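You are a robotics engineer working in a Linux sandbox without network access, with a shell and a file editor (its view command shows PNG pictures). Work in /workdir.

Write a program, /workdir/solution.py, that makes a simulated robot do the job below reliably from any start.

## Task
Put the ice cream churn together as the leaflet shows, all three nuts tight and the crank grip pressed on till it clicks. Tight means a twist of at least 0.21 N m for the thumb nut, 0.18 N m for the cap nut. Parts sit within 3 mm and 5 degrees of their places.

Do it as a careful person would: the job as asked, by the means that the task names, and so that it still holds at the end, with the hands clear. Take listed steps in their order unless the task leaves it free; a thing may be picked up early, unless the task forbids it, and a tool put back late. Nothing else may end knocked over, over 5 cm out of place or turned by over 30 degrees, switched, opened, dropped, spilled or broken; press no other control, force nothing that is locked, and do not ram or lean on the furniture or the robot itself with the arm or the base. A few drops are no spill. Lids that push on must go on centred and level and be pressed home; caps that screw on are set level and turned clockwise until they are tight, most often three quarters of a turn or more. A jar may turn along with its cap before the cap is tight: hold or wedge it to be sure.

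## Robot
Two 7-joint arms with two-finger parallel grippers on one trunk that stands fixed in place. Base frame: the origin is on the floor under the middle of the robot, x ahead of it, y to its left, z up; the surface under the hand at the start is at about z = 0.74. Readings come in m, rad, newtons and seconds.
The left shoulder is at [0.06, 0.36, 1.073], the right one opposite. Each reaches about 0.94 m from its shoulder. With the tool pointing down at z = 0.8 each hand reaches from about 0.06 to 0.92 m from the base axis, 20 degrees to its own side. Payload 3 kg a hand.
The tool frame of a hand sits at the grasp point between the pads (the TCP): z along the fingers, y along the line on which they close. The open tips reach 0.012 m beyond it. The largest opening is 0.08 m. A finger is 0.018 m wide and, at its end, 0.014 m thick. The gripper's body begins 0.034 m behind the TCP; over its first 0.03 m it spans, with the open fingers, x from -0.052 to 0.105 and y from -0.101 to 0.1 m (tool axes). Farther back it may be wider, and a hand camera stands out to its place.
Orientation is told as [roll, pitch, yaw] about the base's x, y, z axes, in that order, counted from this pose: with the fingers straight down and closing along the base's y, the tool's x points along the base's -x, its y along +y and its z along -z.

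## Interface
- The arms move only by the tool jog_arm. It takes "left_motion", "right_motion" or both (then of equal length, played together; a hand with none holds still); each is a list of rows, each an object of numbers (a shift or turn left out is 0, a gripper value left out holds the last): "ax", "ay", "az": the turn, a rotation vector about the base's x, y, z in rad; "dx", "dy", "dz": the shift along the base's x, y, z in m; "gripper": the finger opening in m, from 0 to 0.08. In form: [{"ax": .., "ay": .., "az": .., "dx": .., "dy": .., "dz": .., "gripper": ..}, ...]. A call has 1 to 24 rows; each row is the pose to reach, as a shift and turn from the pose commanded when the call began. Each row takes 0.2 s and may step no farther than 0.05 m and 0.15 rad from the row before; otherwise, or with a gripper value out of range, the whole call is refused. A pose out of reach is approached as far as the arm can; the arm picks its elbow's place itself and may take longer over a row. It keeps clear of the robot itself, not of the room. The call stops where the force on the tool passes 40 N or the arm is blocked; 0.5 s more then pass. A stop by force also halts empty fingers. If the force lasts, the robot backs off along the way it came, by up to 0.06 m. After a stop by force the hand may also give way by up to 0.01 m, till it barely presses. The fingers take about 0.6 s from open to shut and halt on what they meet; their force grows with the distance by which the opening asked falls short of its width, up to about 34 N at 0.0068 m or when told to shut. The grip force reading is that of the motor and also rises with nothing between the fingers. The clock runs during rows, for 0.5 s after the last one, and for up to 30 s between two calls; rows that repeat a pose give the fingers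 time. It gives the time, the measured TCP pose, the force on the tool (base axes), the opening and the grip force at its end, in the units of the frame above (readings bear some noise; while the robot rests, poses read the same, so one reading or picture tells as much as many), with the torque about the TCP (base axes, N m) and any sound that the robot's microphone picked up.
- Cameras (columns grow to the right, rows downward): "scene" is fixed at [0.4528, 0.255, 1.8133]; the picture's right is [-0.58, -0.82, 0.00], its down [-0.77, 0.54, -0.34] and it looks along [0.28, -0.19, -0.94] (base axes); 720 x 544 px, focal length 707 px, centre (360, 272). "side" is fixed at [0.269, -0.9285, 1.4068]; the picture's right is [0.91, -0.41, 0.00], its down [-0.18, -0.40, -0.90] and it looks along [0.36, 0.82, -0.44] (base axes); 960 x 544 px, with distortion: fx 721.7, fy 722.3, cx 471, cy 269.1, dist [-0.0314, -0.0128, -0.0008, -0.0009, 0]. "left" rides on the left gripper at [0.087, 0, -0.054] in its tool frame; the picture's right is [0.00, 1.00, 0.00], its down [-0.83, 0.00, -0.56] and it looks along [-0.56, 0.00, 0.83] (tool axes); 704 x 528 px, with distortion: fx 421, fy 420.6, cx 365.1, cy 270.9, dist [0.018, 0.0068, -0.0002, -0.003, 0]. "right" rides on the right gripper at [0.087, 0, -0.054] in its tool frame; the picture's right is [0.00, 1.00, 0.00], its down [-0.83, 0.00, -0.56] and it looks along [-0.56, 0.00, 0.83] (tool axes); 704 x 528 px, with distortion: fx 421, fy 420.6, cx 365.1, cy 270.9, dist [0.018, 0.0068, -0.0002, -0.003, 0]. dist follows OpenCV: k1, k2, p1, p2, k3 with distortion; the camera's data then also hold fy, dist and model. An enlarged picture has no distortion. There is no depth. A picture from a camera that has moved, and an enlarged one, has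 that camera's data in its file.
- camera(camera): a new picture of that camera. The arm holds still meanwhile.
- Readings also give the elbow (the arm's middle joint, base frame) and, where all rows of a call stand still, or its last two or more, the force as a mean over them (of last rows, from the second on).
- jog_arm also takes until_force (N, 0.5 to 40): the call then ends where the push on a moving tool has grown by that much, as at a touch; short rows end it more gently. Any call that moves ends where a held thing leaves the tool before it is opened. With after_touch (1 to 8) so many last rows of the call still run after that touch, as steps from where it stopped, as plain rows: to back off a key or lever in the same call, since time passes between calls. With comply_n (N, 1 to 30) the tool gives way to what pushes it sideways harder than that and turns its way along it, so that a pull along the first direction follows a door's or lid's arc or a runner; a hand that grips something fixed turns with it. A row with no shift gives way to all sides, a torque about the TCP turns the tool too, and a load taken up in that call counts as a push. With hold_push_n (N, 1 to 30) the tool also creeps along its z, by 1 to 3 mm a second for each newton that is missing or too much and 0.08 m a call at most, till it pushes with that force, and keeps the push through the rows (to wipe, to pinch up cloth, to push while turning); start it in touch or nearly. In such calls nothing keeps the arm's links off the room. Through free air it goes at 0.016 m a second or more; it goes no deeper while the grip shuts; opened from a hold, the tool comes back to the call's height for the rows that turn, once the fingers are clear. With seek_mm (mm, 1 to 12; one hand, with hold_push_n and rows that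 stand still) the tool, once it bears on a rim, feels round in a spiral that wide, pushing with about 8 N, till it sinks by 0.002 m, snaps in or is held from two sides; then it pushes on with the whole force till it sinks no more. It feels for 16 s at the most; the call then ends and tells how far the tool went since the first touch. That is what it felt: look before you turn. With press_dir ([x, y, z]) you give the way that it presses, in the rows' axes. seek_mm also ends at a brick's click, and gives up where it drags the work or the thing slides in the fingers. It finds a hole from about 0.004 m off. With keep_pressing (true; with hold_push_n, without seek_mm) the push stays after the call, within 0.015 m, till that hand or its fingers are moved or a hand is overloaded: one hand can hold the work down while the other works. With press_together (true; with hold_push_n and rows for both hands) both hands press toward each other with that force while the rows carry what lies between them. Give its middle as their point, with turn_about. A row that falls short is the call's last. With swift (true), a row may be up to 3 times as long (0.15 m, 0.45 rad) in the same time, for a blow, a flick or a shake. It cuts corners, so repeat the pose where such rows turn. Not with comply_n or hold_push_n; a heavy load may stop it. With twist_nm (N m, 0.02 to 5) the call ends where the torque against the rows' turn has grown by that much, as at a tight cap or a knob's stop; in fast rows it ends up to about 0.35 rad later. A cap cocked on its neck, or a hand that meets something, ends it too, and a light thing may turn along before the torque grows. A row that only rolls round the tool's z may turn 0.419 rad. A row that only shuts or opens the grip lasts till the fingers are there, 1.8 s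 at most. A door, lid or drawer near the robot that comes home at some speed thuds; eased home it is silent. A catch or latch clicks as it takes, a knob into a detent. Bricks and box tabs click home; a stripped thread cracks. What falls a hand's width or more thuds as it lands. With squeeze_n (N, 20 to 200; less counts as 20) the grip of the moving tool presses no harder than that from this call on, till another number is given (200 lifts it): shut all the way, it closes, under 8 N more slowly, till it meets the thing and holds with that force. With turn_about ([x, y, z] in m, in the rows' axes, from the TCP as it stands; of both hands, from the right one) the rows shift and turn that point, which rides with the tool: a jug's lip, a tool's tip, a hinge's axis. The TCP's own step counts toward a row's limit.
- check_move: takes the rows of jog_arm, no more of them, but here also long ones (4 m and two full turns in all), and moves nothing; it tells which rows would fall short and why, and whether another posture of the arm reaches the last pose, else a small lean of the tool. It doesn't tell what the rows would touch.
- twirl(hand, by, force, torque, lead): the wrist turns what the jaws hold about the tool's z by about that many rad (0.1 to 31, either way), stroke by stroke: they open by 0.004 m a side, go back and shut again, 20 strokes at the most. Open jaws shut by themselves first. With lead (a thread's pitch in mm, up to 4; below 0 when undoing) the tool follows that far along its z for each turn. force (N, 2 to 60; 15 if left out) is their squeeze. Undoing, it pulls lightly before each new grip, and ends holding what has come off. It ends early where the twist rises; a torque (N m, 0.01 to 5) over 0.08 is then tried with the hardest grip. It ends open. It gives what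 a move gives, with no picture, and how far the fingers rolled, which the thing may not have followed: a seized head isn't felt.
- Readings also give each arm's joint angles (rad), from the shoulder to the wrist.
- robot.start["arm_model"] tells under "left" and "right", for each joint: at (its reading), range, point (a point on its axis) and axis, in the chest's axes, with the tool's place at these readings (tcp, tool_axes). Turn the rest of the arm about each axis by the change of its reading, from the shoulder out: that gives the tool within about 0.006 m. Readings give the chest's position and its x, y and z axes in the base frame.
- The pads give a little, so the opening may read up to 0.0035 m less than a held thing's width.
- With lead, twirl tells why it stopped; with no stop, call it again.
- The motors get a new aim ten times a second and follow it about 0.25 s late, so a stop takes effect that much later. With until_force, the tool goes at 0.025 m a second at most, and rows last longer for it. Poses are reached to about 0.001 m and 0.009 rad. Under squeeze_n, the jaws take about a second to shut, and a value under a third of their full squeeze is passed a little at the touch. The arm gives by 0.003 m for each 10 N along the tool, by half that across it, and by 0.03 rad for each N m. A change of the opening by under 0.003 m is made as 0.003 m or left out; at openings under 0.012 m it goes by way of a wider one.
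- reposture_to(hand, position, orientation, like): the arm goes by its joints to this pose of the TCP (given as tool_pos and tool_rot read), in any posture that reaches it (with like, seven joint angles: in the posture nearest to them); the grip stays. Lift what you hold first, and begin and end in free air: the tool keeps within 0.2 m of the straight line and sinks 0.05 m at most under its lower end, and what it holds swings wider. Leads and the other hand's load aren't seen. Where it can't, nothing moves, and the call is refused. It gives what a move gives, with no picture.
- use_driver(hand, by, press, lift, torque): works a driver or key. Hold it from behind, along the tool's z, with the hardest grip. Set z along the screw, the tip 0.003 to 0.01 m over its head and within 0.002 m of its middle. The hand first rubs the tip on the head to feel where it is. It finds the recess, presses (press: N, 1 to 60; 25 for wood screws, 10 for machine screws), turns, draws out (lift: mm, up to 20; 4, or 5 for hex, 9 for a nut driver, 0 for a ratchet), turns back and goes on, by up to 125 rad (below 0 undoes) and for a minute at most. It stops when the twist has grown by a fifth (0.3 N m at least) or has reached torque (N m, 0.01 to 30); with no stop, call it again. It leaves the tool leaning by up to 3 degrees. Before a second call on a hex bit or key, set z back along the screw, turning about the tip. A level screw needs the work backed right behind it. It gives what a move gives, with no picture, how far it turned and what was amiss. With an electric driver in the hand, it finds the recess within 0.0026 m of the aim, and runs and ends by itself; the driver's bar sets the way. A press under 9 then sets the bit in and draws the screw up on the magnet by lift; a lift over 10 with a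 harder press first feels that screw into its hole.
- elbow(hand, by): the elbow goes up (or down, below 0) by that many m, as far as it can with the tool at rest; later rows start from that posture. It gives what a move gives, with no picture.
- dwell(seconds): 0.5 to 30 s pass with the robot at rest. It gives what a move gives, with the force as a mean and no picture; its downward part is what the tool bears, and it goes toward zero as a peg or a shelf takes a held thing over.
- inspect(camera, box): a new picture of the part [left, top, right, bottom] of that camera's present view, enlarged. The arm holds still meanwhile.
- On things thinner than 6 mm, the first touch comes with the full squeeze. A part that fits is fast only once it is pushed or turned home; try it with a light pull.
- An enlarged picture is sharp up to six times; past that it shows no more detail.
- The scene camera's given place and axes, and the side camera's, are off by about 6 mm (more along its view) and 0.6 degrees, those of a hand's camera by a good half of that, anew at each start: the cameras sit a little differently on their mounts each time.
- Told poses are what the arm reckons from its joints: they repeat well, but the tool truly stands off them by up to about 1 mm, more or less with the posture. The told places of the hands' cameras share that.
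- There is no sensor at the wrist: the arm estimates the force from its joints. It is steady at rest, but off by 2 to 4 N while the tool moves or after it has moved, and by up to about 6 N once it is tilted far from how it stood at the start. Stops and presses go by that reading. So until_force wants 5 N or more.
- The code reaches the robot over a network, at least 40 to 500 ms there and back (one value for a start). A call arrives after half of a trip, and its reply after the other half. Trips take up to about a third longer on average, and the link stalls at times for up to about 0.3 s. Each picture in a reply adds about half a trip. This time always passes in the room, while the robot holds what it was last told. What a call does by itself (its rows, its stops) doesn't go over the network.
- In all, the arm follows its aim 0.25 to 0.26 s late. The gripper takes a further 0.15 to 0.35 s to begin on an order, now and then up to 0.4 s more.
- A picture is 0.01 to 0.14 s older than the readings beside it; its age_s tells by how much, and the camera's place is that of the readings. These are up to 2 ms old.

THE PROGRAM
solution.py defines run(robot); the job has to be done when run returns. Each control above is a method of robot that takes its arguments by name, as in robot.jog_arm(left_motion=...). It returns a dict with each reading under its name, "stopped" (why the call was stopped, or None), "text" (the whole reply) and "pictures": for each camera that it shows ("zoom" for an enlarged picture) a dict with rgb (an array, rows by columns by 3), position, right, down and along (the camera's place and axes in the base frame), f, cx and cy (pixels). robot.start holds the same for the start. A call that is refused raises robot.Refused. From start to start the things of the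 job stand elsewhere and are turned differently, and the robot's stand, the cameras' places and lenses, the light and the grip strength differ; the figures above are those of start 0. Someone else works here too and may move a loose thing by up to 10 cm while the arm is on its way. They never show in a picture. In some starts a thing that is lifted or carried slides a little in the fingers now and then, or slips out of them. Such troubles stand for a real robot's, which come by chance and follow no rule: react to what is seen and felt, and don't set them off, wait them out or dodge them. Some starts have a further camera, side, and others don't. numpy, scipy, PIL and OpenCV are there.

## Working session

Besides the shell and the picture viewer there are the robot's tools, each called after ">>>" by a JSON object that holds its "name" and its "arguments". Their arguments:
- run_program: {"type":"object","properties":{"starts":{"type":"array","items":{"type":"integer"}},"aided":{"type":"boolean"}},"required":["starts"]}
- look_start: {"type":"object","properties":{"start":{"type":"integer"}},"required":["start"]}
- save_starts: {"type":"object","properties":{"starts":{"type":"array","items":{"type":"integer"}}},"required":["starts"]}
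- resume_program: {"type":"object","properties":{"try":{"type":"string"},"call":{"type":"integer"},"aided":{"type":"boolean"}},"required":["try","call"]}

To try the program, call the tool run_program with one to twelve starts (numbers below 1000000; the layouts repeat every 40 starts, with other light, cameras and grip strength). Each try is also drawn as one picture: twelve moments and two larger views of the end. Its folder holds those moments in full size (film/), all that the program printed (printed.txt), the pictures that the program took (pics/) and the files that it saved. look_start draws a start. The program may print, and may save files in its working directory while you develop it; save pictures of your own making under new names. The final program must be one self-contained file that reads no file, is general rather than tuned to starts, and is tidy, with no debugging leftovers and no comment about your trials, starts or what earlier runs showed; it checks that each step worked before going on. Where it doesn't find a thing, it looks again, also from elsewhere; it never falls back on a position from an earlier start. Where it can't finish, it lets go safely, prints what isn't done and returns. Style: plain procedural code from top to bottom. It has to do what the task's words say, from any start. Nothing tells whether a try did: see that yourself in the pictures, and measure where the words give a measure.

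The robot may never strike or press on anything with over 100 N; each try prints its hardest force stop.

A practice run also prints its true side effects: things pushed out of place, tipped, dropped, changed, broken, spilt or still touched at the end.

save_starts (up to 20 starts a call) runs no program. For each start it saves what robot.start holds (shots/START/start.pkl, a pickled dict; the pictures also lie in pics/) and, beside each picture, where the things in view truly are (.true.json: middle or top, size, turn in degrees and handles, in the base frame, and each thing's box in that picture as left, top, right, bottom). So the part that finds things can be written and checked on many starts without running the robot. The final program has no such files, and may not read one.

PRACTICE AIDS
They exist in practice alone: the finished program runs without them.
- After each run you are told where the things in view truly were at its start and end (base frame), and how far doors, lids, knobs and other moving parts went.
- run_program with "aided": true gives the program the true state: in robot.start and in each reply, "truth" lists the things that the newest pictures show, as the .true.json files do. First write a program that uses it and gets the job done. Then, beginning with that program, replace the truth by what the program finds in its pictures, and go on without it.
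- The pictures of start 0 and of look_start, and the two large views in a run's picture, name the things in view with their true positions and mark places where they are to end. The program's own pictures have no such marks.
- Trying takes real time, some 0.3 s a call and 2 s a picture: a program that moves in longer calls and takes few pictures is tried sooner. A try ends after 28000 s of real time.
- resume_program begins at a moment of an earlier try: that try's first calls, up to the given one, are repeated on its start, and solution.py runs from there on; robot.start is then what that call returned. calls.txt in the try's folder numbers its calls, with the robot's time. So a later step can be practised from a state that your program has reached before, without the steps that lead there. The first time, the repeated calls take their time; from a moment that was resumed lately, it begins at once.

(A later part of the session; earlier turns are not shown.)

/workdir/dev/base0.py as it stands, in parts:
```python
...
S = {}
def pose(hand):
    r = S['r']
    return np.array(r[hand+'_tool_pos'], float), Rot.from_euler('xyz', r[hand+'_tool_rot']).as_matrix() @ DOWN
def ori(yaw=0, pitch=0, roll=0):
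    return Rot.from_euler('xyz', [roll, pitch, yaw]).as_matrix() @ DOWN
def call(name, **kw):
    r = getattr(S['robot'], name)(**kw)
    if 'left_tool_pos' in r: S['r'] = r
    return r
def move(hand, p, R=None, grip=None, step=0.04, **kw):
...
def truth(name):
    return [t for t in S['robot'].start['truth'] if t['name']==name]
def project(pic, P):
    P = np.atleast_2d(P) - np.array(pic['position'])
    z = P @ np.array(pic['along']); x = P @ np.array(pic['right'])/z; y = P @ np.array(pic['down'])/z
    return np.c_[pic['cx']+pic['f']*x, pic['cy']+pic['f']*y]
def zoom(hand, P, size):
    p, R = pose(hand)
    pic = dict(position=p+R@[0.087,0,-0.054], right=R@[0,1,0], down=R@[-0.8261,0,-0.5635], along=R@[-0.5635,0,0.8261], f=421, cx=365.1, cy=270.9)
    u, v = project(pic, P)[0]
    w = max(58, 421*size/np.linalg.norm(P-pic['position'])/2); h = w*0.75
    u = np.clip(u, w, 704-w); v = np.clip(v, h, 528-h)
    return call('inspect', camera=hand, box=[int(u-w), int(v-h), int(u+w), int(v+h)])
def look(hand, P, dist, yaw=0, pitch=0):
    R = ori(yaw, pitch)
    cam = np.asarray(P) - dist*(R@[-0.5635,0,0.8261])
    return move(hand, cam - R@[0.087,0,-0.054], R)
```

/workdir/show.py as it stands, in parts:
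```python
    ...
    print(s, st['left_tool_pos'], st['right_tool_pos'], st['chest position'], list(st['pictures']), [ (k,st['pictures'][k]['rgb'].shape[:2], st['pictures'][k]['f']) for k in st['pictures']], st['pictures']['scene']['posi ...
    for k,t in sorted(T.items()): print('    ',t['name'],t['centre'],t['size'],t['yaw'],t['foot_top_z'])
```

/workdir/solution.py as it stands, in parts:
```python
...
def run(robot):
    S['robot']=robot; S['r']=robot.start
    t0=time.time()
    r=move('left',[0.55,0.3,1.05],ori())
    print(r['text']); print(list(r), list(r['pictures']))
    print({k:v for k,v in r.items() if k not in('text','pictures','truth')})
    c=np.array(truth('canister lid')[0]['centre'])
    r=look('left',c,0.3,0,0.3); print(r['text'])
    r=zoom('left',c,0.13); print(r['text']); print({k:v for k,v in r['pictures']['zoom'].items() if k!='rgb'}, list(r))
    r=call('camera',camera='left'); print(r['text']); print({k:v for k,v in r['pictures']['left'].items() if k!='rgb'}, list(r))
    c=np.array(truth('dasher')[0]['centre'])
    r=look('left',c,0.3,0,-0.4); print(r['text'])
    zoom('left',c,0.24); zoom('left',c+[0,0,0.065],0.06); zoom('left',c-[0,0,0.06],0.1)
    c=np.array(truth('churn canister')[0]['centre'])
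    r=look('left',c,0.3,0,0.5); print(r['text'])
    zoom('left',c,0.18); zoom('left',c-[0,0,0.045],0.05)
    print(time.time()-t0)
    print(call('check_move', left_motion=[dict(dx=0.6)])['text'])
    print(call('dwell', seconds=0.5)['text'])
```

```bash
cd /workdir; cat > dev/mont.py <<'EOF'
import sys, cv2, glob, numpy as np, os
# usage: mont.py run(or 'last') cols width ids...
run=sys.argv[1]
run=sorted(glob.glob('/workdir/runs/*'))[-1] if run=='last' else glob.glob('/workdir/runs/'+run+'*')[0]
cols=int(sys.argv[2]); w=int(sys.argv[3]); ims=[]
ids=sys.argv[4:]
fs=[]
if not ids: fs=[f for f in sorted(glob.glob(run+'/pics/*.png')) if '/000_' not in f]
for i in ids:
    if '-' in i and i.replace('-','').isdigit():
        a,b=map(int,i.split('-')); fs+=[f for f in sorted(glob.glob(run+'/pics/*.png')) if a<=int(os.path.basename(f).split('_')[0])<=b]
    elif i.isdigit(): fs+=sorted(glob.glob(run+'/pics/%03d_*.png'%int(i)))
    else: fs+=sorted(glob.glob(run+'/'+i))
for f in fs:
    im=cv2.imread(f); h=int(w*0.75); s=min(w/im.shape[1],h/im.shape[0])
    im=cv2.resize(im,None,fx=s,fy=s,interpolation=cv2.INTER_AREA); c=np.zeros((h,w,3),np.uint8); c[:im.shape[0],:im.shape[1]]=im[:h,:w]
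    cv2.putText(c,os.path.basename(f)[:-4],(4,16),0,0.5,(255,255,0),1); ims.append(c)
while len(ims)%cols: ims.append(np.zeros_like(ims[0]))
cv2.imwrite('/workdir/pics/m.png',np.vstack([np.hstack(ims[i:i+cols]) for i in range(0,len(ims),cols)]))
print(run,len(fs))
EOF
python3 dev/mont.py last 3 640 3 7 8 9 12 13
```

```text
/workdir/runs/004_start0 6
```

View /workdir/pics/m.png

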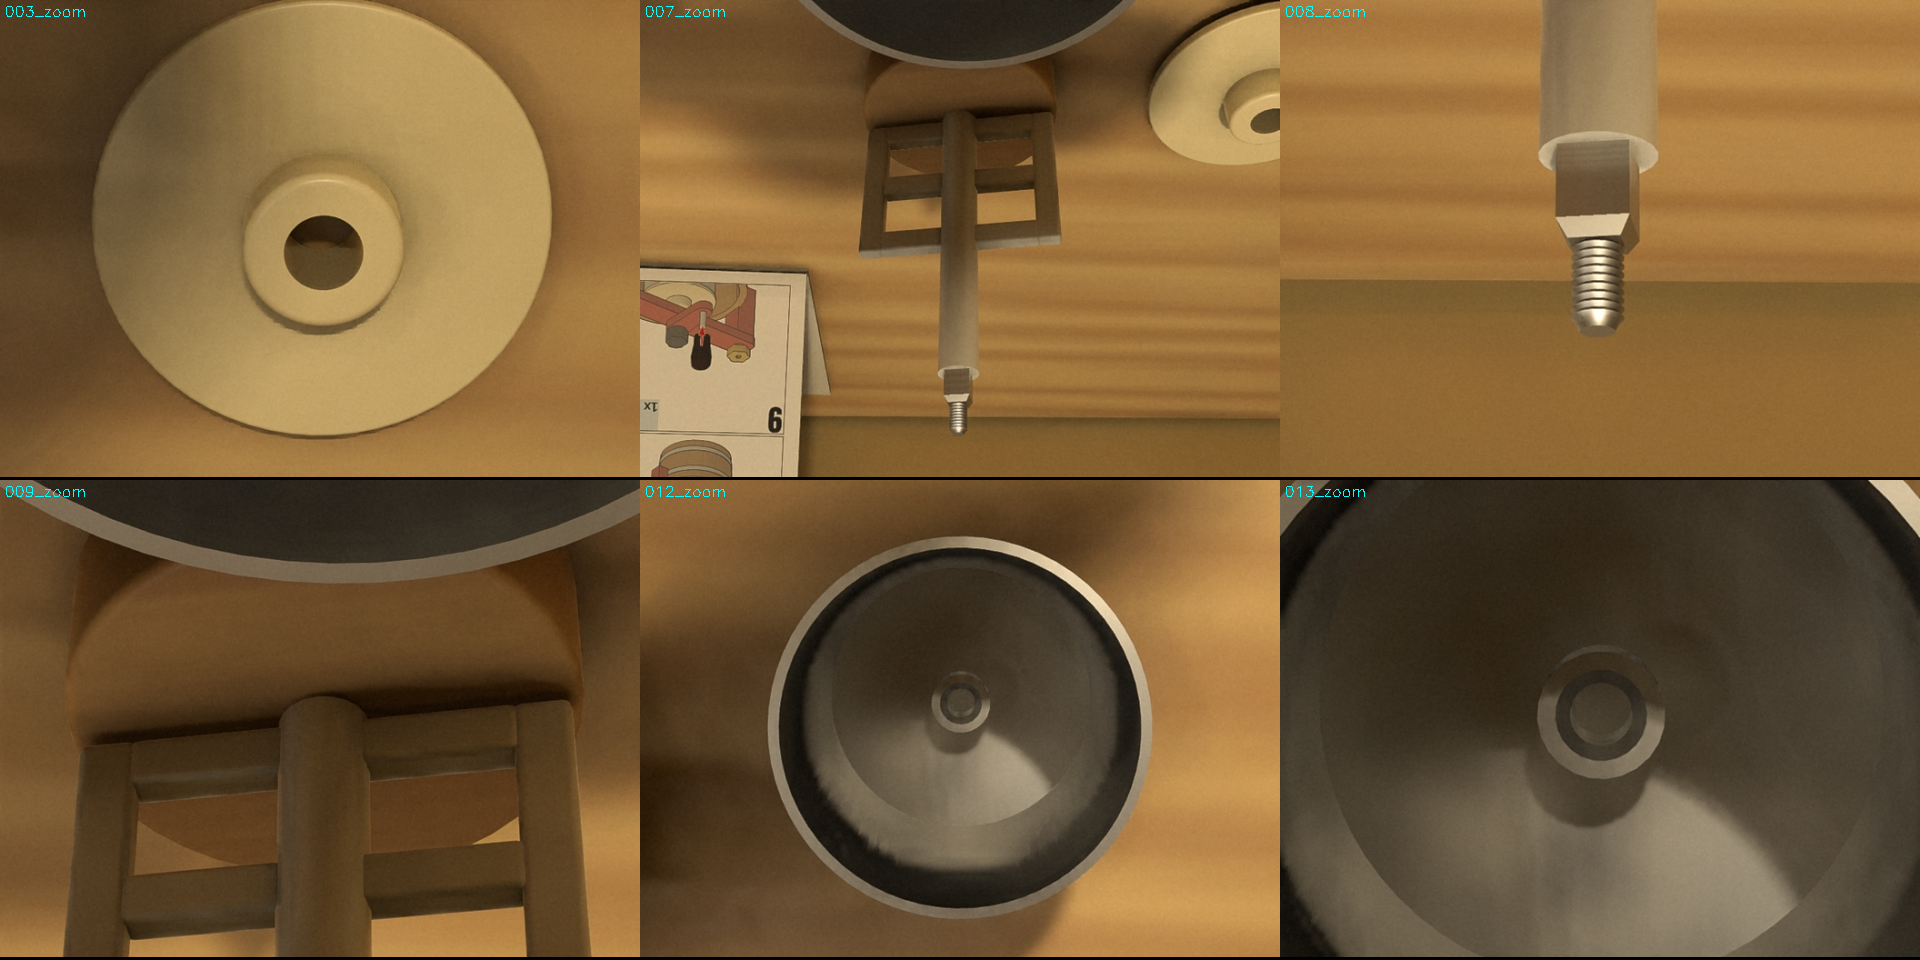

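```bash
cd /workdir; cat dev/base0.py - > solution.py <<'EOF'
def run(robot):
    S['robot']=robot; S['r']=robot.start
    C=lambda n,i=0: np.array(truth(n)[i]['centre'])
    c=C('thumb nut')
    look('right',c,0.2,0,0.3); zoom('right',c,0.05)
    look('right',c,0.25,0,-0.6); zoom('right',c,0.05)
    zoom('right',C('crank grip'),0.08); zoom('right',C('cap nut'),0.05); zoom('right',C('churn crank'),0.11)
    c=C('churn crank')
    look('right',c,0.2,0,0.0); zoom('right',c,0.1)
    c=C('churn bridge')
    look('right',c,0.22,0,0.2); zoom('right',c,0.06); zoom('right',c-[0.096,0.012,0],0.06); zoom('right',C('cap nut'),0.05)
    move('right',[0.6,-0.25,1.0],ori())
    c=C('churn tub')
    look('left',c,0.3,0,0.4); zoom('left',c,0.27)
    look('left',c+[0,0,0.06],0.3,0,-0.5); zoom('left',c+[0.018,0.094,0.065],0.06); zoom('left',c,0.3)
    move('left',[0.55,0.2,0.9],ori())
    move('right',[0.5,-0.15,0.9],ori(np.pi/2,-0.8))
    zoom('right',np.array([0.55,0.2,0.95]),0.3)
    move('left',[0.55,0.2,0.9],ori(np.pi/2),grip=0.03)
    zoom('right',np.array([0.55,0.2,0.95]),0.3)
    zoom('right',np.array([0.55,0.2,0.91]),0.09)
    print('\n'*2+' '*1500)
EOF
```

```text
(no output)
```

>>> {"name": "run_program", "arguments": {"starts": [0], "aided": true}}

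```text
start 0: the program ran to its end; ended at 32 s after 25 calls; force stops 0; side effects: none; picture: runs/005_start0/film.png
truly, at the start (base frame, m): churn tub middle [0.717, 0.148, 0.821], turned -101.0 degrees; churn canister middle [0.677, 0.35, 0.79], turned -85.0 degrees; dasher middle [0.828, 0.349, 0.82], turned -81.0 degrees; canister lid middle [0.825, 0.476, 0.753], turned -75.0 degrees; churn bridge middle [0.782, -0.034, 0.746], turned 7.0 degrees; churn crank middle [0.884, -0.165, 0.758], turned -85.0 degrees; thumb nut middle [0.63, -0.117, 0.747], turned -95.0 degrees; thumb nut middle [0.626, -0.057, 0.747], turned -111.0 degrees; cap nut middle [0.765, -0.105, 0.75], turned -81.0 degrees; crank grip middle [0.695, -0.093, 0.763], turned -89.0 degrees
truly, at the end (base frame, m): churn tub middle [0.717, 0.148, 0.821], turned -101.0 degrees; churn canister middle [0.677, 0.35, 0.79], turned -85.0 degrees; dasher middle [0.828, 0.349, 0.82], turned -81.0 degrees; canister lid middle [0.825, 0.476, 0.753], turned -75.0 degrees; churn bridge middle [0.782, -0.034, 0.746], turned 7.0 degrees; churn crank middle [0.884, -0.165, 0.758], turned -85.0 degrees; thumb nut middle [0.63, -0.117, 0.747], turned -95.0 degrees; thumb nut middle [0.626, -0.057, 0.747], turned -111.0 degrees; cap nut middle [0.765, -0.105, 0.75], turned -81.0 degrees; crank grip middle [0.695, -0.093, 0.763], turned -89.0 degrees; dasher stand middle [0.828, 0.349, 0.751], turned -81.0 degrees
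```

```bash
cd /workdir; python3 dev/mont.py last 4 480; d=$(ls -d runs/* | tail -1); head -c 600 $d/printed.txt
```

```text
/workdir/runs/005_start0 15


                                                                                                                                                                                                                                                                                                                                                                                                                                                                                                                                                                                                                      
```

View /workdir/pics/m.png

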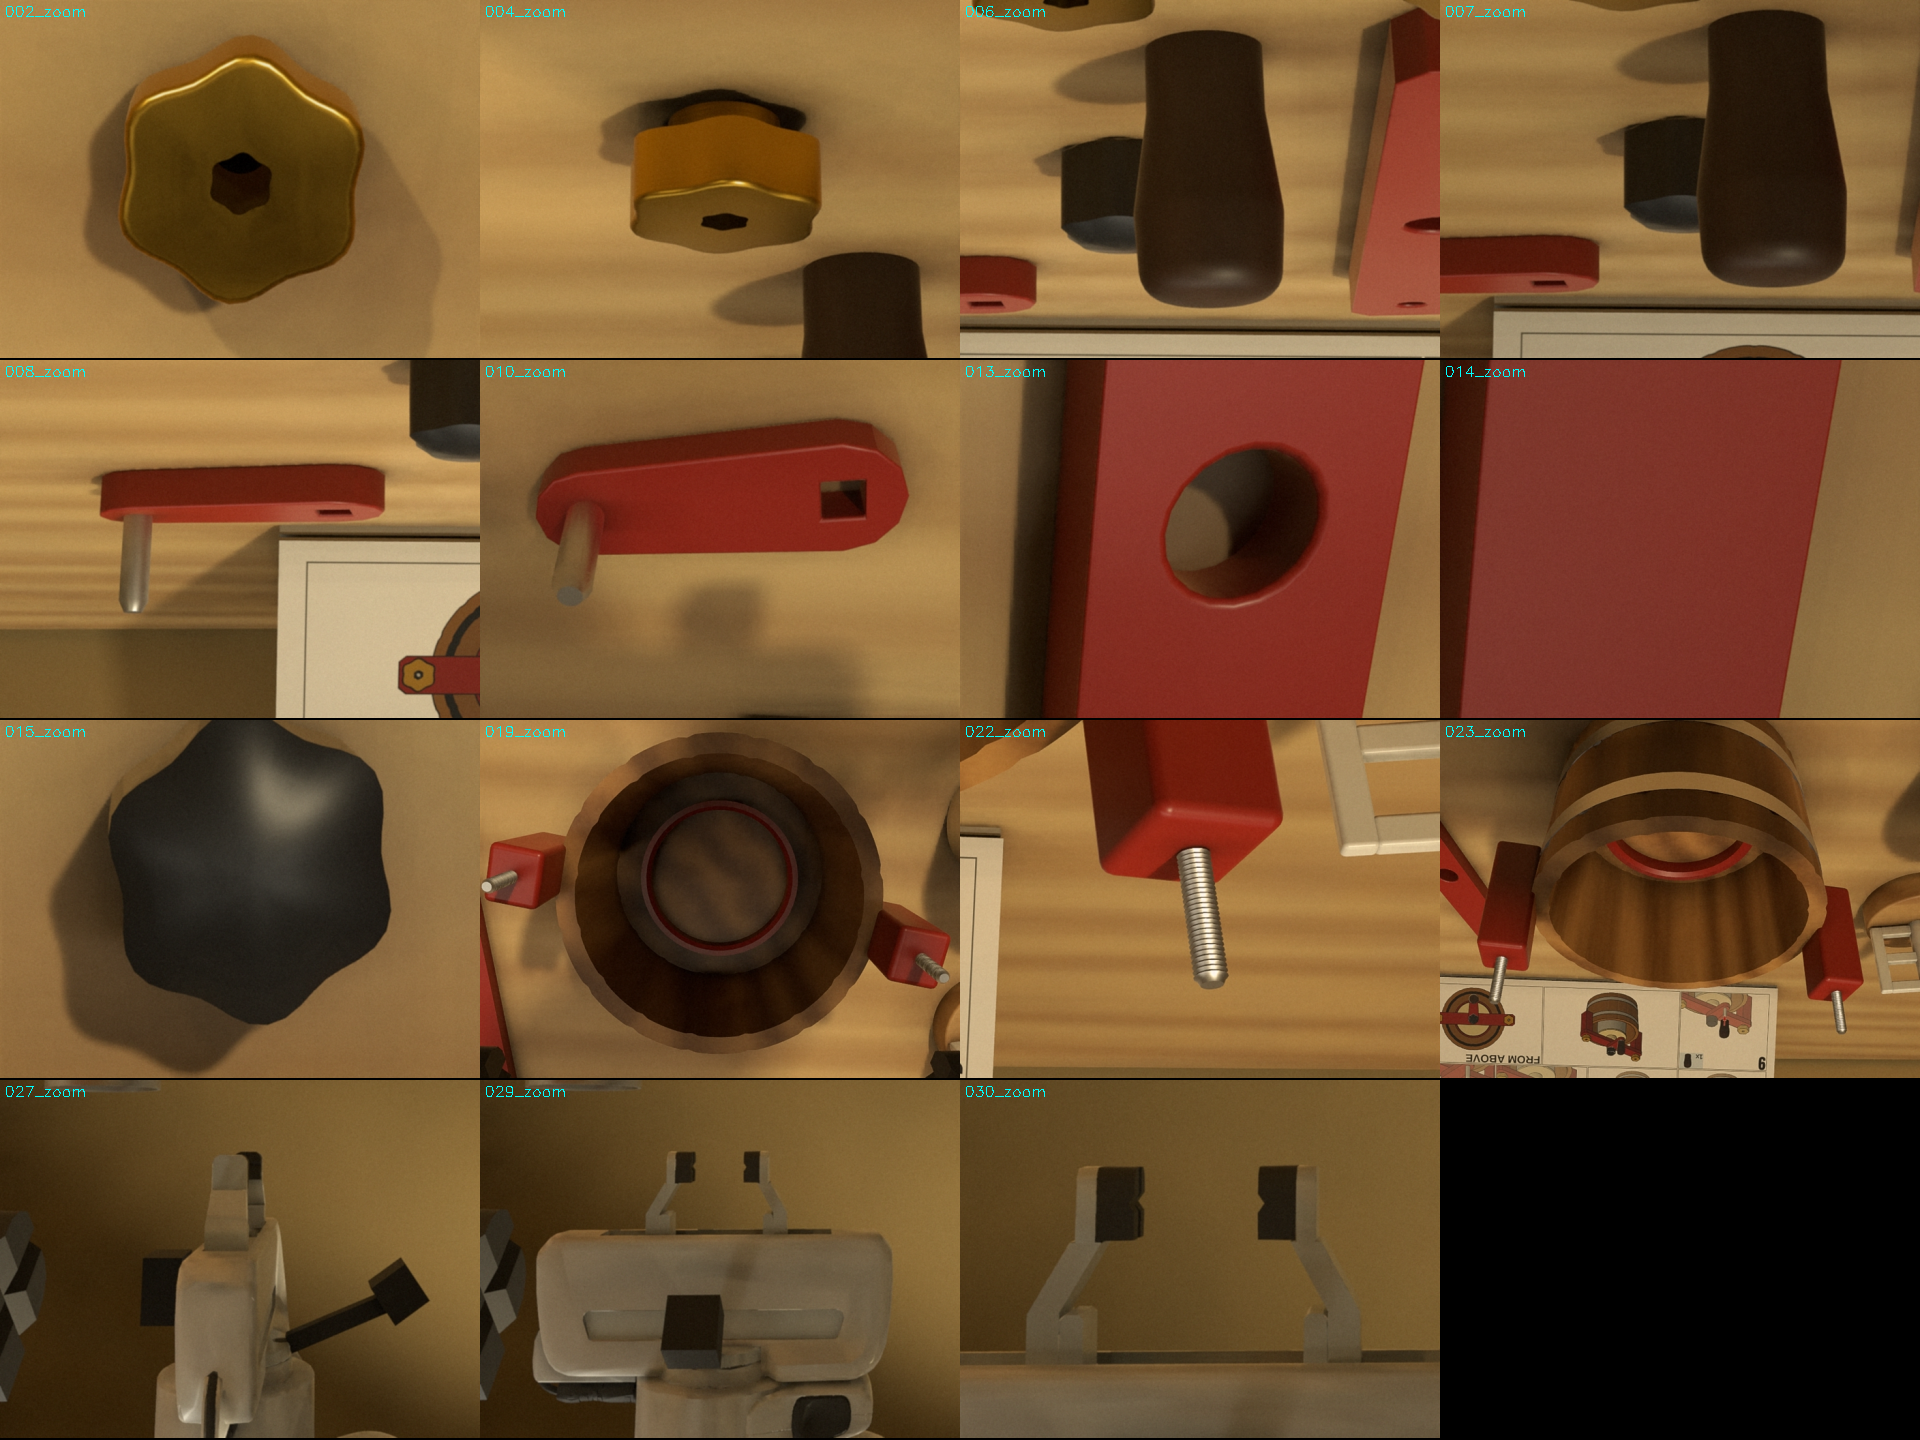

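```bash
cd /workdir; cat >> dev/base0.py <<'EOF'
def now(name, i=0, cam='side'):
    r = call('camera', camera=cam)
    T = [t for t in r['truth'] if t['name']==name]
    if not T:
        r = call('camera', camera='scene'); T = [t for t in r['truth'] if t['name']==name]
    for t in T: print('   truth', t['name'], t['centre'], 'yaw', t['yaw'], 'tilt', t['tilt'], t['foot_top_z'])
    return T[i] if T else None
def rep(tag, hand, r=None):
    r = r or S['r']
    extra = [l for l in r['text'].split('\n') if not any(l.startswith(k) for k in ('time','left_','right_','chest','left joints','right joints'))]
    print(tag, 't', r['time'], r[hand+'_tool_pos'], r[hand+'_tool_rot'], 'F', r[hand+'_wrist_force'], 'T', r[hand+'_wrist_torque'], 'op', r[hand+'_opening'], r[hand+'_gripper_force'], extra)
def grip(hand, g, n=1, **kw):
    return call('jog_arm', **{hand+'_motion':[dict(gripper=g)]*n}, **kw)
def go(hand, p, R=None, **kw):
    move(hand, p, R, **kw)
    kw.pop('step',None)
    return move(hand, p, R, **kw)
def side(P, size, cam='side'):
    pic = S['robot'].start['pictures'][cam] if 'pics0' not in S else S['pics0'][cam]
    u, v = project(pic, P)[0]
    H, W = pic['rgb'].shape[:2] if 'rgb' in pic else (544, 960)
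    w = pic['f']*size/np.linalg.norm(P-np.array(pic['position']))/2; h = w*H/W
    return call('inspect', camera=cam, box=[int(u-w), int(v-h), int(u+w), int(v+h)])
V = lambda *a: np.array(a, float)
EOF
cat dev/base0.py - > solution.py <<'EOF'
def run(robot):
    S['robot']=robot; S['r']=robot.start
    C=lambda n,i=0: np.array(truth(n)[i]['centre'])
    L='left'
    tub=C('churn tub'); ty=np.radians(truth('churn tub')[0]['yaw']+90)
    c=C('churn canister')
    R=ori(ty-np.radians(60)); off=-0.04375*R[:,1]
    go(L, V(*c[:2],0.90)+off, R, grip=0.03)
    go(L, V(*c[:2],0.832)+off, R); rep('at can',L)
    grip(L,0); rep('grip',L)
    move(L, V(*c[:2],1.0)+off, R); rep('lift',L); call('dwell',seconds=0.5); rep('dwell',L)
    now('churn canister'); side(V(*c[:2],0.96),0.3); call('camera',camera='left')
    go(L, V(*tub[:2],1.0)+off, R)
    go(L, V(*tub[:2],0.875)+off, R); rep('above',L); now('churn canister'); call('camera',camera='left')
    move(L, V(*tub[:2],0.83)+off, R, until_force=6, step=0.005); rep('down',L); now('churn canister')
    grip(L,0.025); rep('open',L)
    move(L, V(*tub[:2],0.95)+off, R); now('churn canister'); now('churn tub')
    # dasher
    c=C('dasher'); dy=np.radians(truth('dasher')[0]['yaw']+90)
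    R=ori(dy)
    go(L, V(*c[:2],0.93), R, grip=0.04)
    go(L, V(*c[:2],0.869), R); rep('at dasher',L); call('camera',camera='left')
    grip(L,0); rep('grip',L)
    move(L, V(*c[:2],0.91), R); rep('lift',L)
    move(L, V(c[0]-0.04,c[1],1.01), R); now('dasher'); side(V(c[0]-0.04,c[1],0.95),0.35); side(V(c[0]-0.04,c[1],0.9),0.14); call('camera',camera='left')
    R=ori(ty-np.radians(0))
    go(L, V(*tub[:2],1.01), R)
    go(L, V(*tub[:2],0.91), R); rep('above',L); now('dasher'); call('camera',camera='left')
    move(L, V(*tub[:2],0.87), R, until_force=6, step=0.005); rep('down',L); now('dasher')
    grip(L,0.04); rep('open',L)
    move(L, V(*tub[:2],0.96), R); now('dasher'); call('camera',camera='left'); side(V(*tub[:2],0.86),0.3)
    # lid
    c=C('canister lid'); R=ori(-0.8)
    go(L, V(*c[:2],0.96), R, grip=0.05)
    go(L, V(*c[:2],0.768), R); rep('at lid',L); side(V(*c[:2],0.78),0.2)
    grip(L,0); rep('grip',L); call('camera',camera='left')
    move(L, V(*c[:2],0.96), R)
    go(L, V(*tub[:2],0.96), R); now('canister lid'); side(V(*tub[:2],0.92),0.25); call('camera',camera='left')
    go(L, V(*tub[:2],0.94), R)
    move(L, V(*tub[:2],0.86), R, until_force=6, step=0.005); rep('down',L); now('canister lid'); side(V(*tub[:2],0.88),0.25); call('camera',camera='left')
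    grip(L,0.05); rep('open',L)
    move(L, V(*tub[:2],0.96), R); now('canister lid'); now('dasher'); call('camera',camera='left'); side(V(*tub[:2],0.88),0.25)
    print('\n'*2+' '*1500)
EOF
```

```text
(no output)
```

>>> {"name": "run_program", "arguments": {"starts": [0], "aided": true}}

```text
start 0: the program ran to its end; ended at 75 s after 72 calls; force stops 0; side effects: none; picture: runs/006_start0/film.png
truly, at the start (base frame, m): churn tub middle [0.717, 0.148, 0.821], turned -101.0 degrees; churn canister middle [0.677, 0.35, 0.79], turned -85.0 degrees; dasher middle [0.828, 0.349, 0.82], turned -81.0 degrees; canister lid middle [0.825, 0.476, 0.753], turned -75.0 degrees; churn bridge middle [0.782, -0.034, 0.746], turned 7.0 degrees; churn crank middle [0.884, -0.165, 0.758], turned -85.0 degrees; thumb nut middle [0.63, -0.117, 0.747], turned -95.0 degrees; thumb nut middle [0.626, -0.057, 0.747], turned -111.0 degrees; cap nut middle [0.765, -0.105, 0.75], turned -81.0 degrees; crank grip middle [0.695, -0.093, 0.763], turned -89.0 degrees
truly, at the end (base frame, m): churn tub middle [0.717, 0.148, 0.821], turned -101.0 degrees; churn canister middle [0.716, 0.148, 0.804], turned -85.0 degrees; dasher middle [0.716, 0.148, 0.834], turned -101.0 degrees; canister lid middle [0.885, 0.454, 0.753], turned -76.0 degrees; churn bridge middle [0.782, -0.034, 0.746], turned 7.0 degrees; churn crank middle [0.884, -0.165, 0.758], turned -85.0 degrees; thumb nut middle [0.63, -0.117, 0.747], turned -95.0 degrees; thumb nut middle [0.626, -0.057, 0.747], turned -111.0 degrees; cap nut middle [0.765, -0.105, 0.75], turned -81.0 degrees; crank grip middle [0.695, -0.093, 0.763], turned -89.0 degrees; dasher stand middle [0.828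, 0.349, 0.751], turned -81.0 degrees; churn leaflet middle [1.067, 0.044, 0.873], turned -93.0 degrees
07] op 0.05 0.1 []
grip t 58.9 [0.8248, 0.4759, 0.767] [-0.003, 0.0, -0.792] F [-0.9, -0.9, 0.6] T [0.25, -0.28, -0.12] op 0.0 26.3 []
   truth canister lid [0.885, 0.454, 0.753] yaw -76.0 tilt 0 [0.74, 0.765]
stopped stopped in row 5 (left hand): the force on the tool changed by as much as was asked; the commanded pose now lies on the row's line, as far along as the tool got
down t 69.7 [0.7172, 0.148, 0.9228] [-0.005, 0.0, -0.803] F [-0.8, -1.4, 2.1] T [0.28, -0.21, -0.14] op 0.0 26.6 ["stopped in row 5 (left hand): the force on the tool changed by as much as was asked; the commanded pose now lies on the row's line, as far along as the tool got"]
   truth canister lid [0.885, 0.454, 0.753] yaw -76.0 tilt 0 [0.74, 0.765]
open t 72.4 [0.7171, 0.1479, 0.9228] [-0.005, 0.0, -0.803] F [-0.8, -1.5, 1.1] T [0.29, -0.21, -0.12] op 0.0504 0.1 []
   truth canister lid [0.885, 0.454, 0.753] yaw -76.0 tilt 0 [0.74, 0.765]
   truth dasher [0.716, 0.148, 0.834] yaw -101.0 tilt 0 [0.758, 0.911]
```

```bash
cd /workdir; cat > dev/pr <<'EOF'
#!/bin/bash
if [ -z "$1" ] || [ "$1" = last ]; then d=$(ls -d /workdir/runs/* | tail -1); else d=$(ls -d /workdir/runs/$1* | head -1); fi
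echo $d; grep -v '^ *$' $d/printed.txt | cut -c1-${2:-330}
EOF
chmod +x dev/pr; dev/pr; python3 dev/mont.py last 4 480 'pics/*zoom.png' 'pics/0[0-9][1-9]_left.png' 'pics/0[1-9]0_left.png'
```

```text
/workdir/runs/006_start0
at can t 5.7 [0.6343, 0.3359, 0.8308] [0.005, 0.0, -1.239] F [-1.1, -1.1, 0.4] T [0.26, -0.16, -0.05] op 0.0302 0.0 []
grip t 7.0 [0.6348, 0.3362, 0.831] [0.005, 0.0, -1.239] F [-2.1, -0.8, 0.0] T [0.23, -0.24, -0.06] op 0.004 34.3 []
lift t 8.9 [0.6355, 0.3357, 0.9996] [-0.005, 0.0, -1.239] F [-0.4, -1.2, -2.0] T [0.16, -0.08, 0.01] op 0.004 33.7 []
dwell t 10.1 [0.6354, 0.3356, 1.0001] [-0.004, 0.0, -1.239] F [0.5, -1.8, -2.4] T [0.22, 0.04, 0.0] op 0.004 34.1 []
   truth churn canister [0.676, 0.349, 0.958] yaw -85.0 tilt 1 [0.908, 1.009]
above t 17.3 [0.6753, 0.1337, 0.8752] [-0.003, 0.001, -1.234] F [-1.2, -0.2, -1.3] T [0.19, -0.13, -0.06] op 0.004 33.3 []
   truth churn canister [0.715, 0.148, 0.833] yaw -84.0 tilt 1 [0.783, 0.884]
stopped stopped in row 9 (left hand): the force on the tool changed by as much as was asked; the commanded pose now lies on the row's line, as far along as the tool got
down t 20.6 [0.6759, 0.1341, 0.8459] [-0.002, 0.001, -1.234] F [-0.6, -0.7, 0.3] T [0.22, -0.11, 0.01] op 0.004 34.2 ["stopped in row 9 (left hand): the force on the tool changed by as much as was asked; the commanded pose now lies on the row's line, as far along as the tool got"]
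   truth churn canister [0.716, 0.148, 0.804] yaw -84.0 tilt 0 [0.754, 0.855]
open t 22.4 [0.676, 0.1341, 0.8461] [-0.002, 0.002, -1.243] F [-0.1, -0.9, 1.4] T [0.23, -0.15, 0.01] op 0.025 0.1 []
   truth churn canister [0.716, 0.148, 0.804] yaw -85.0 tilt 0 [0.754, 0.854]
   truth churn tub [0.717, 0.148, 0.821] yaw -101.0 tilt 0 [0.74, 0.902]
at dasher t 30.7 [0.8281, 0.349, 0.8687] [0.002, 0.0, 0.157] F [-0.6, -1.4, -0.3] T [0.33, -0.17, -0.03] op 0.0399 0.1 []
grip t 32.6 [0.8282, 0.3489, 0.8692] [0.002, 0.0, 0.157] F [0.3, -1.5, -0.2] T [0.36, -0.1, -0.03] op 0.0137 33.8 []
lift t 33.8 [0.8282, 0.3488, 0.9087] [0.002, 0.002, 0.157] F [-1.7, -0.4, 1.1] T [0.13, -0.22, 0.02] op 0.0141 34.0 []
   truth dasher [0.787, 0.349, 0.962] yaw -81.0 tilt 0 [0.886, 1.038]
above t 42.5 [0.7164, 0.1475, 0.91] [-0.003, 0.003, -0.191] F [0.2, 1.5, -0.8] T [0.07, -0.11, 0.0] op 0.0141 33.6 []
   truth dasher [0.716, 0.147, 0.861] yaw -101.0 tilt 0 [0.784, 0.938]
stopped stopped in row 8 (left hand): the force on the tool changed by as much as was asked; the commanded pose now lies on the row's line, as far along as the tool got
down t 45.8 [0.7171, 0.1483, 0.8832] [-0.003, 0.003, -0.191] F [-0.3, 0.1, 1.5] T [0.09, -0.08, -0.07] op 0.0141 33.8 ["stopped in row 8 (left hand): the force on the tool changed by as much as was asked; the commanded pose now lies on the row's line, as far along as the tool got"]
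   truth dasher [0.717, 0.148, 0.834] yaw -101.0 tilt 0 [0.758, 0.911]
open t 47.6 [0.7171, 0.1482, 0.8832] [-0.003, 0.003, -0.191] F [-0.4, 0.1, 1.3] T [0.07, -0.08, -0.07] op 0.0399 0.0 []
   truth dasher [0.716, 0.148, 0.834] yaw -101.0 tilt 0 [0.758, 0.911]
at lid t 56.6 [0.8247, 0.4756, 0.768] [-0.002, -0.002, -0.792] F [-0.5, -0.2, 0.5] T [0.13, -0.27, -0.07] op 0.05 0.1 []
grip t 58.9 [0.8248, 0.4759, 0.767] [-0.003, 0.0, -0.792] F [-0.9, -0.9, 0.6] T [0.25, -0.28, -0.12] op 0.0 26.3 []
   truth canister lid [0.885, 0.454, 0.753] yaw -76.0 tilt 0 [0.74, 0.765]
stopped stopped in row 5 (left hand): the force on the tool changed by as much as was asked; the commanded pose now lies on the row's line, as far along as the tool got
down t 69.7 [0.7172, 0.148, 0.9228] [-0.005, 0.0, -0.803] F [-0.8, -1.4, 2.1] T [0.28, -0.21, -0.14] op 0.0 26.6 ["stopped in row 5 (left hand): the force on the tool changed by as much as was asked; the commanded pose now lies on the row's line, as far along as the tool got"]
   truth canister lid [0.885, 0.454, 0.753] yaw -76.0 tilt 0 [0.74, 0.765]
open t 72.4 [0.7171, 0.1479, 0.9228] [-0.005, 0.0, -0.803] F [-0.8, -1.5, 1.1] T [0.29, -0.21, -0.12] op 0.0504 0.1 []
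   truth canister lid [0.885, 0.454, 0.753] yaw -76.0 tilt 0 [0.74, 0.765]
   truth dasher [0.716, 0.148, 0.834] yaw -101.0 tilt 0 [0.758, 0.911]
/workdir/runs/006_start0 18
```

View /workdir/pics/m.png

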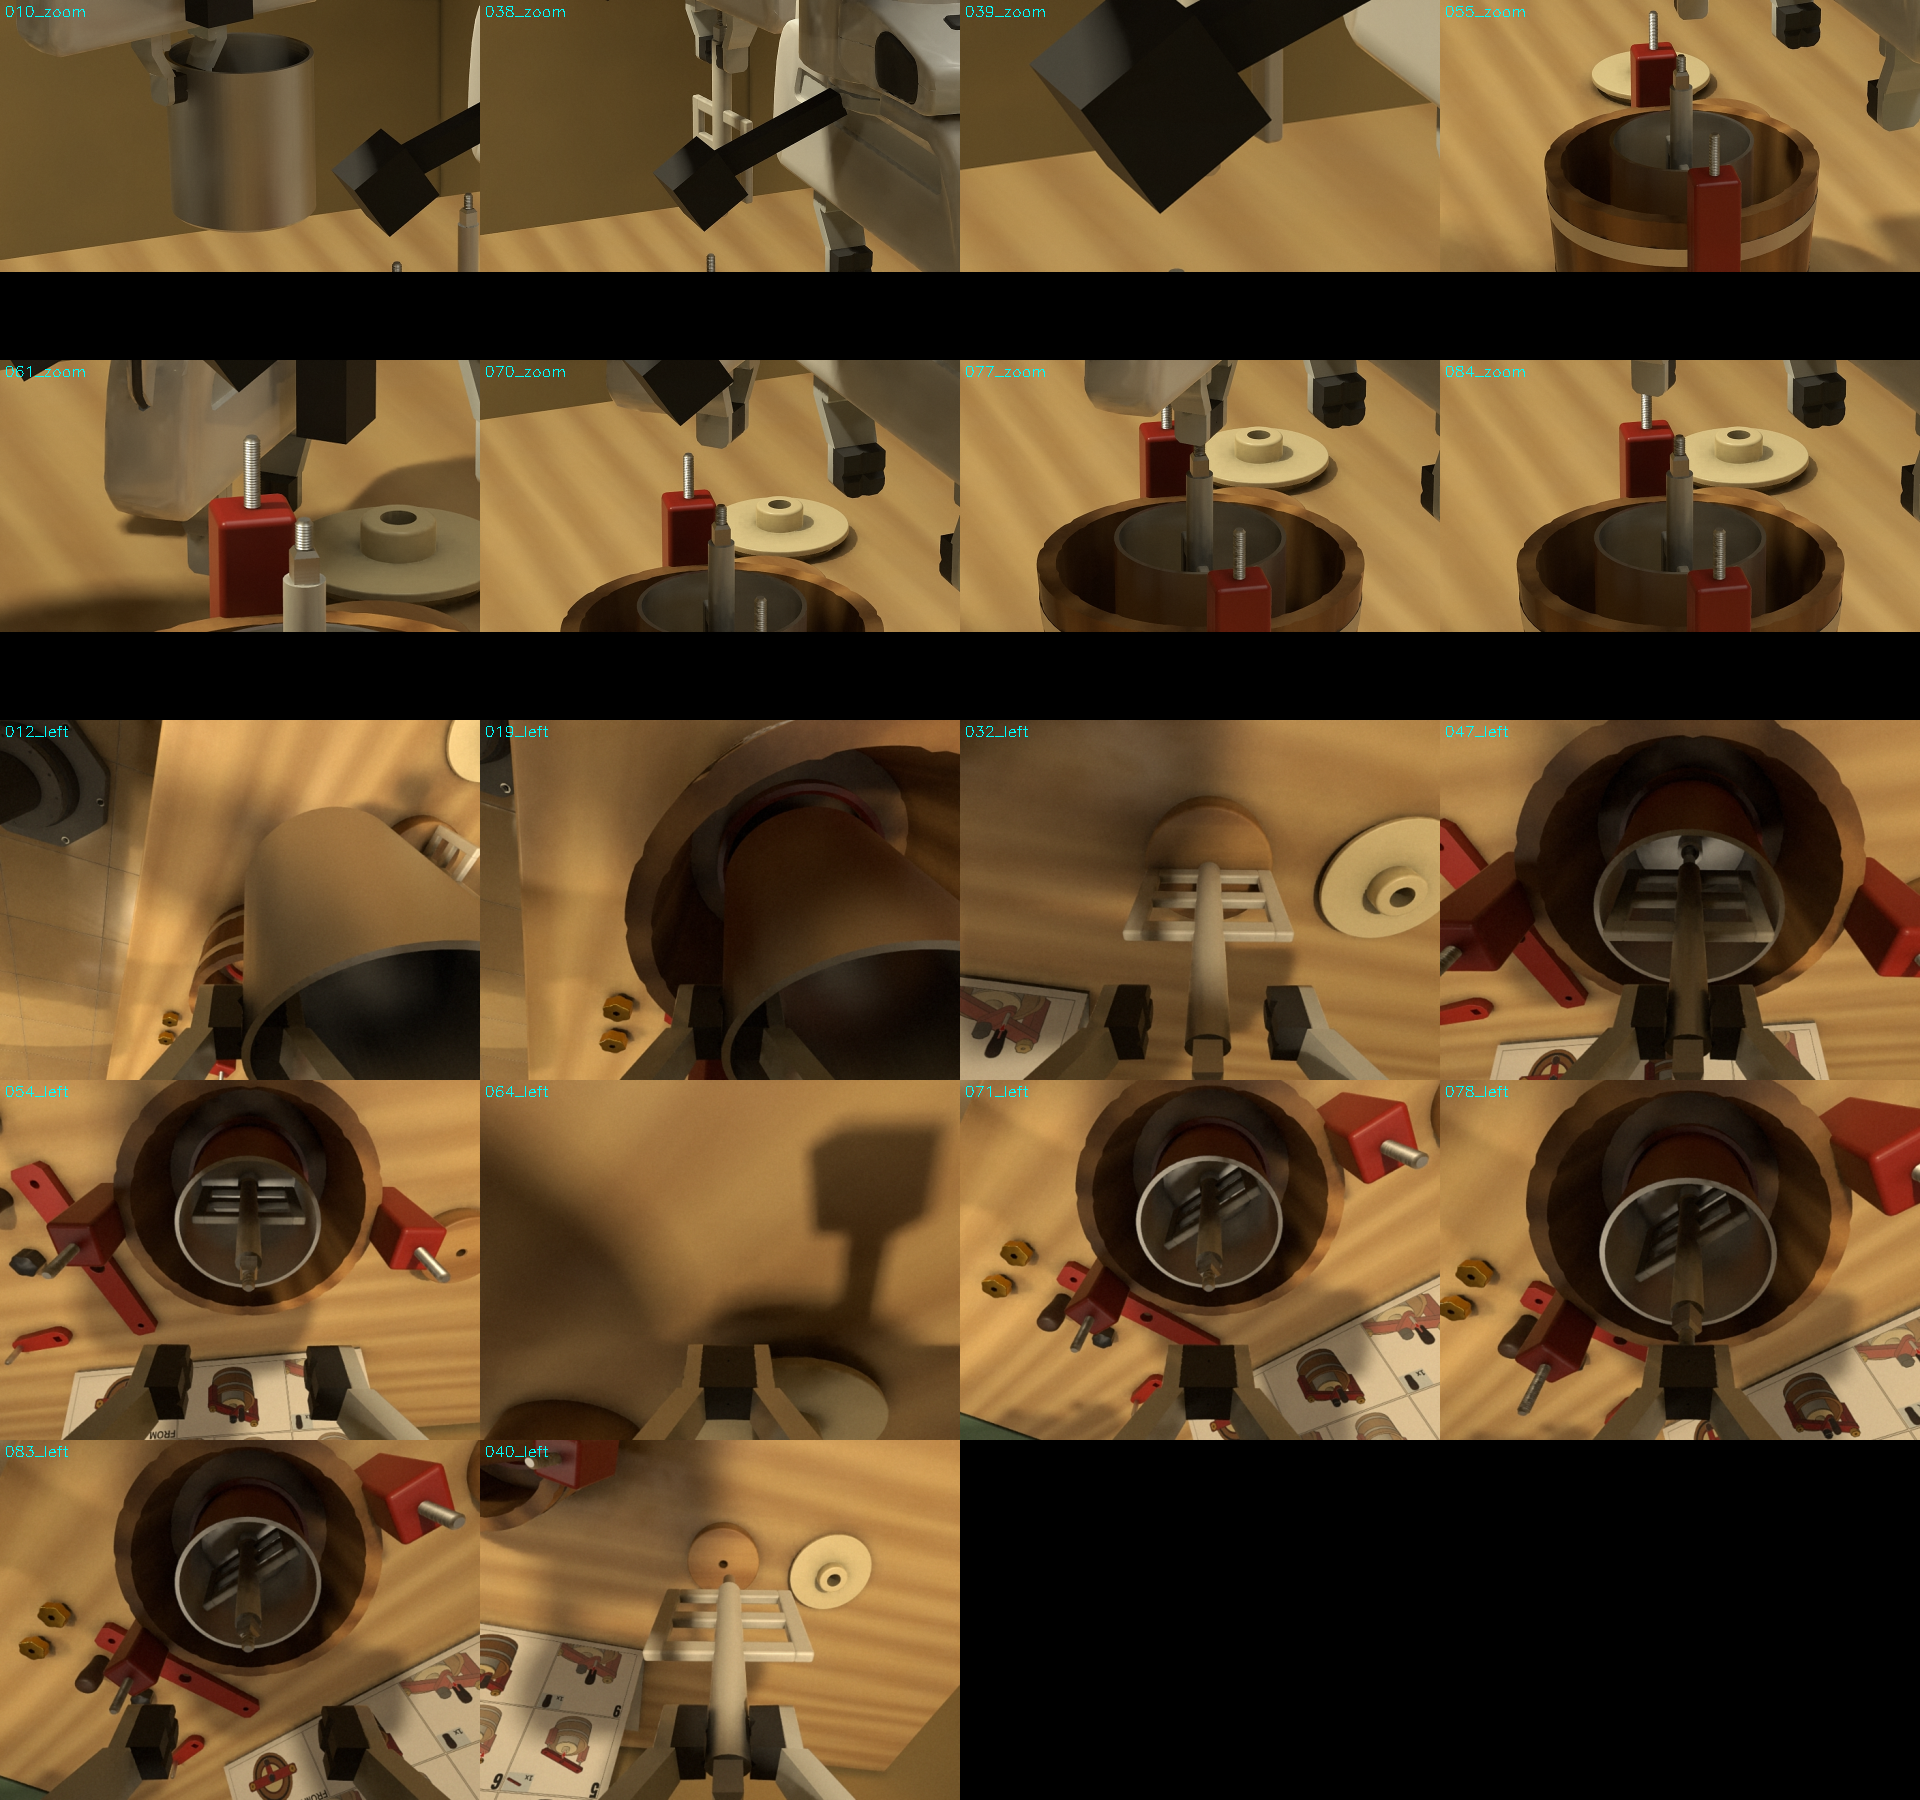

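```bash
cd /workdir; cat >> dev/base0.py <<'EOF'
def reach(hand, p, R):
    sh = V(0.06, 0.36 if hand=='left' else -0.36, 1.073)
    d = p - 0.207*R[:,2] - sh
    a = d@R[:,2]
    return np.hypot(a, np.linalg.norm(d - a*R[:,2]) - 0.088)
def where(name, i=0):
    T = now(name, i, 'side')
    return np.array(T['centre']), np.radians(T['yaw'])
EOF
cat dev/base0.py - > solution.py <<'EOF'
def run(robot):
    S['robot']=robot; S['r']=robot.start; S['pics0']={'side':call('camera',camera='side')['pictures']['side']}
    L='left'; Rr='right'
    tub=V(0.7168,0.148,0); ty=np.radians(-11)
    c,_=where('canister lid'); R=ori(0.1,-0.25)
    go(L, V(c[0]-0.03,c[1],0.96), R, grip=0.05)
    go(L, V(*c[:2],0.769), R); rep('at lid',L); side(V(*c[:2],0.78),0.2); print(reach(L,*pose(L)))
    grip(L,0); rep('grip',L); call('camera',camera='left')
    move(L, V(c[0]-0.02,c[1],0.96), R)
    R=ori(-0.9,-0.25)
    go(L, V(*tub[:2],0.96), R); now('canister lid'); side(V(*tub[:2],0.92),0.25); call('camera',camera='left')
    go(Rr, V(0.62,-0.1,0.93), ori(np.pi/2-0.3,-1.1)); rep('right',Rr); zoom(Rr,V(*tub[:2],0.94),0.13)
    go(L, V(*tub[:2],0.945), R)
    move(L, V(*tub[:2],0.86), R, until_force=6, step=0.005); rep('down',L); now('canister lid'); zoom(Rr,V(*tub[:2],0.89),0.13); call('camera',camera='left')
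    grip(L,0.05); rep('open',L)
    move(L, V(*tub[:2],0.96), R); now('canister lid'); now('dasher'); call('camera',camera='left'); zoom(Rr,V(*tub[:2],0.88),0.13)
    go(Rr, V(0.6,-0.3,1.0), ori())
    # bridge
    c,by=where('churn bridge'); R=ori(by)
    print(reach(L,V(*c[:2],0.754),R), reach(Rr,V(*c[:2],0.754),R))
    go(L, V(0.6,0.3,1.0), ori())
    go(Rr, V(*c[:2],0.85), R, grip=0.05); c,by=where('churn bridge')
    go(Rr, V(*c[:2],0.754), R); rep('at bridge',Rr)
    grip(Rr,0); rep('grip',Rr); call('camera',camera='right')
    move(Rr, V(*c[:2],0.81), R); now('churn bridge'); rep('lift',Rr)
    move(Rr, V(0.69,0.0,0.81), R); move(Rr, V(0.69,0.0,0.76), R); move(Rr, V(0.69,0.0,0.745), R, until_force=6, step=0.005); rep('set',Rr)
    grip(Rr,0.05); move(Rr, V(0.69,0.0,0.9), R); move(Rr, V(0.55,-0.3,1.0), ori())
    c,by=where('churn bridge'); R=ori(by)
    go(L, V(*c[:2],0.97), R, grip=0.05)
    go(L, V(*c[:2],0.754), R); rep('at bridge',L)
    grip(L,0); rep('grip',L); call('camera',camera='left')
    move(L, V(*c[:2],0.96), R); now('churn bridge')
    R=ori(ty-np.pi/2)
    go(L, V(*tub[:2],0.96), R); go(L, V(*tub[:2],0.93), R); now('churn bridge'); call('camera',camera='left'); side(V(*tub[:2],0.9),0.3)
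    move(L, V(*tub[:2],0.87), R, until_force=6, step=0.005); rep('down',L); now('churn bridge'); call('camera',camera='left')
    grip(L,0.05); move(L, V(*tub[:2],0.97), R); now('churn bridge'); now('dasher'); side(V(*tub[:2],0.9),0.3)
    print('\n'*2+' '*1500)
EOF
sed -n 45,52p runs/006_start0/calls.txt
```

```text
45 49.1 s camera
46 49.5 s camera
47 49.9 s inspect
48 52.9 s jog_arm
49 53.8 s jog_arm
50 55.6 s jog_arm
51 56.6 s jog_arm
52 56.9 s inspect
```

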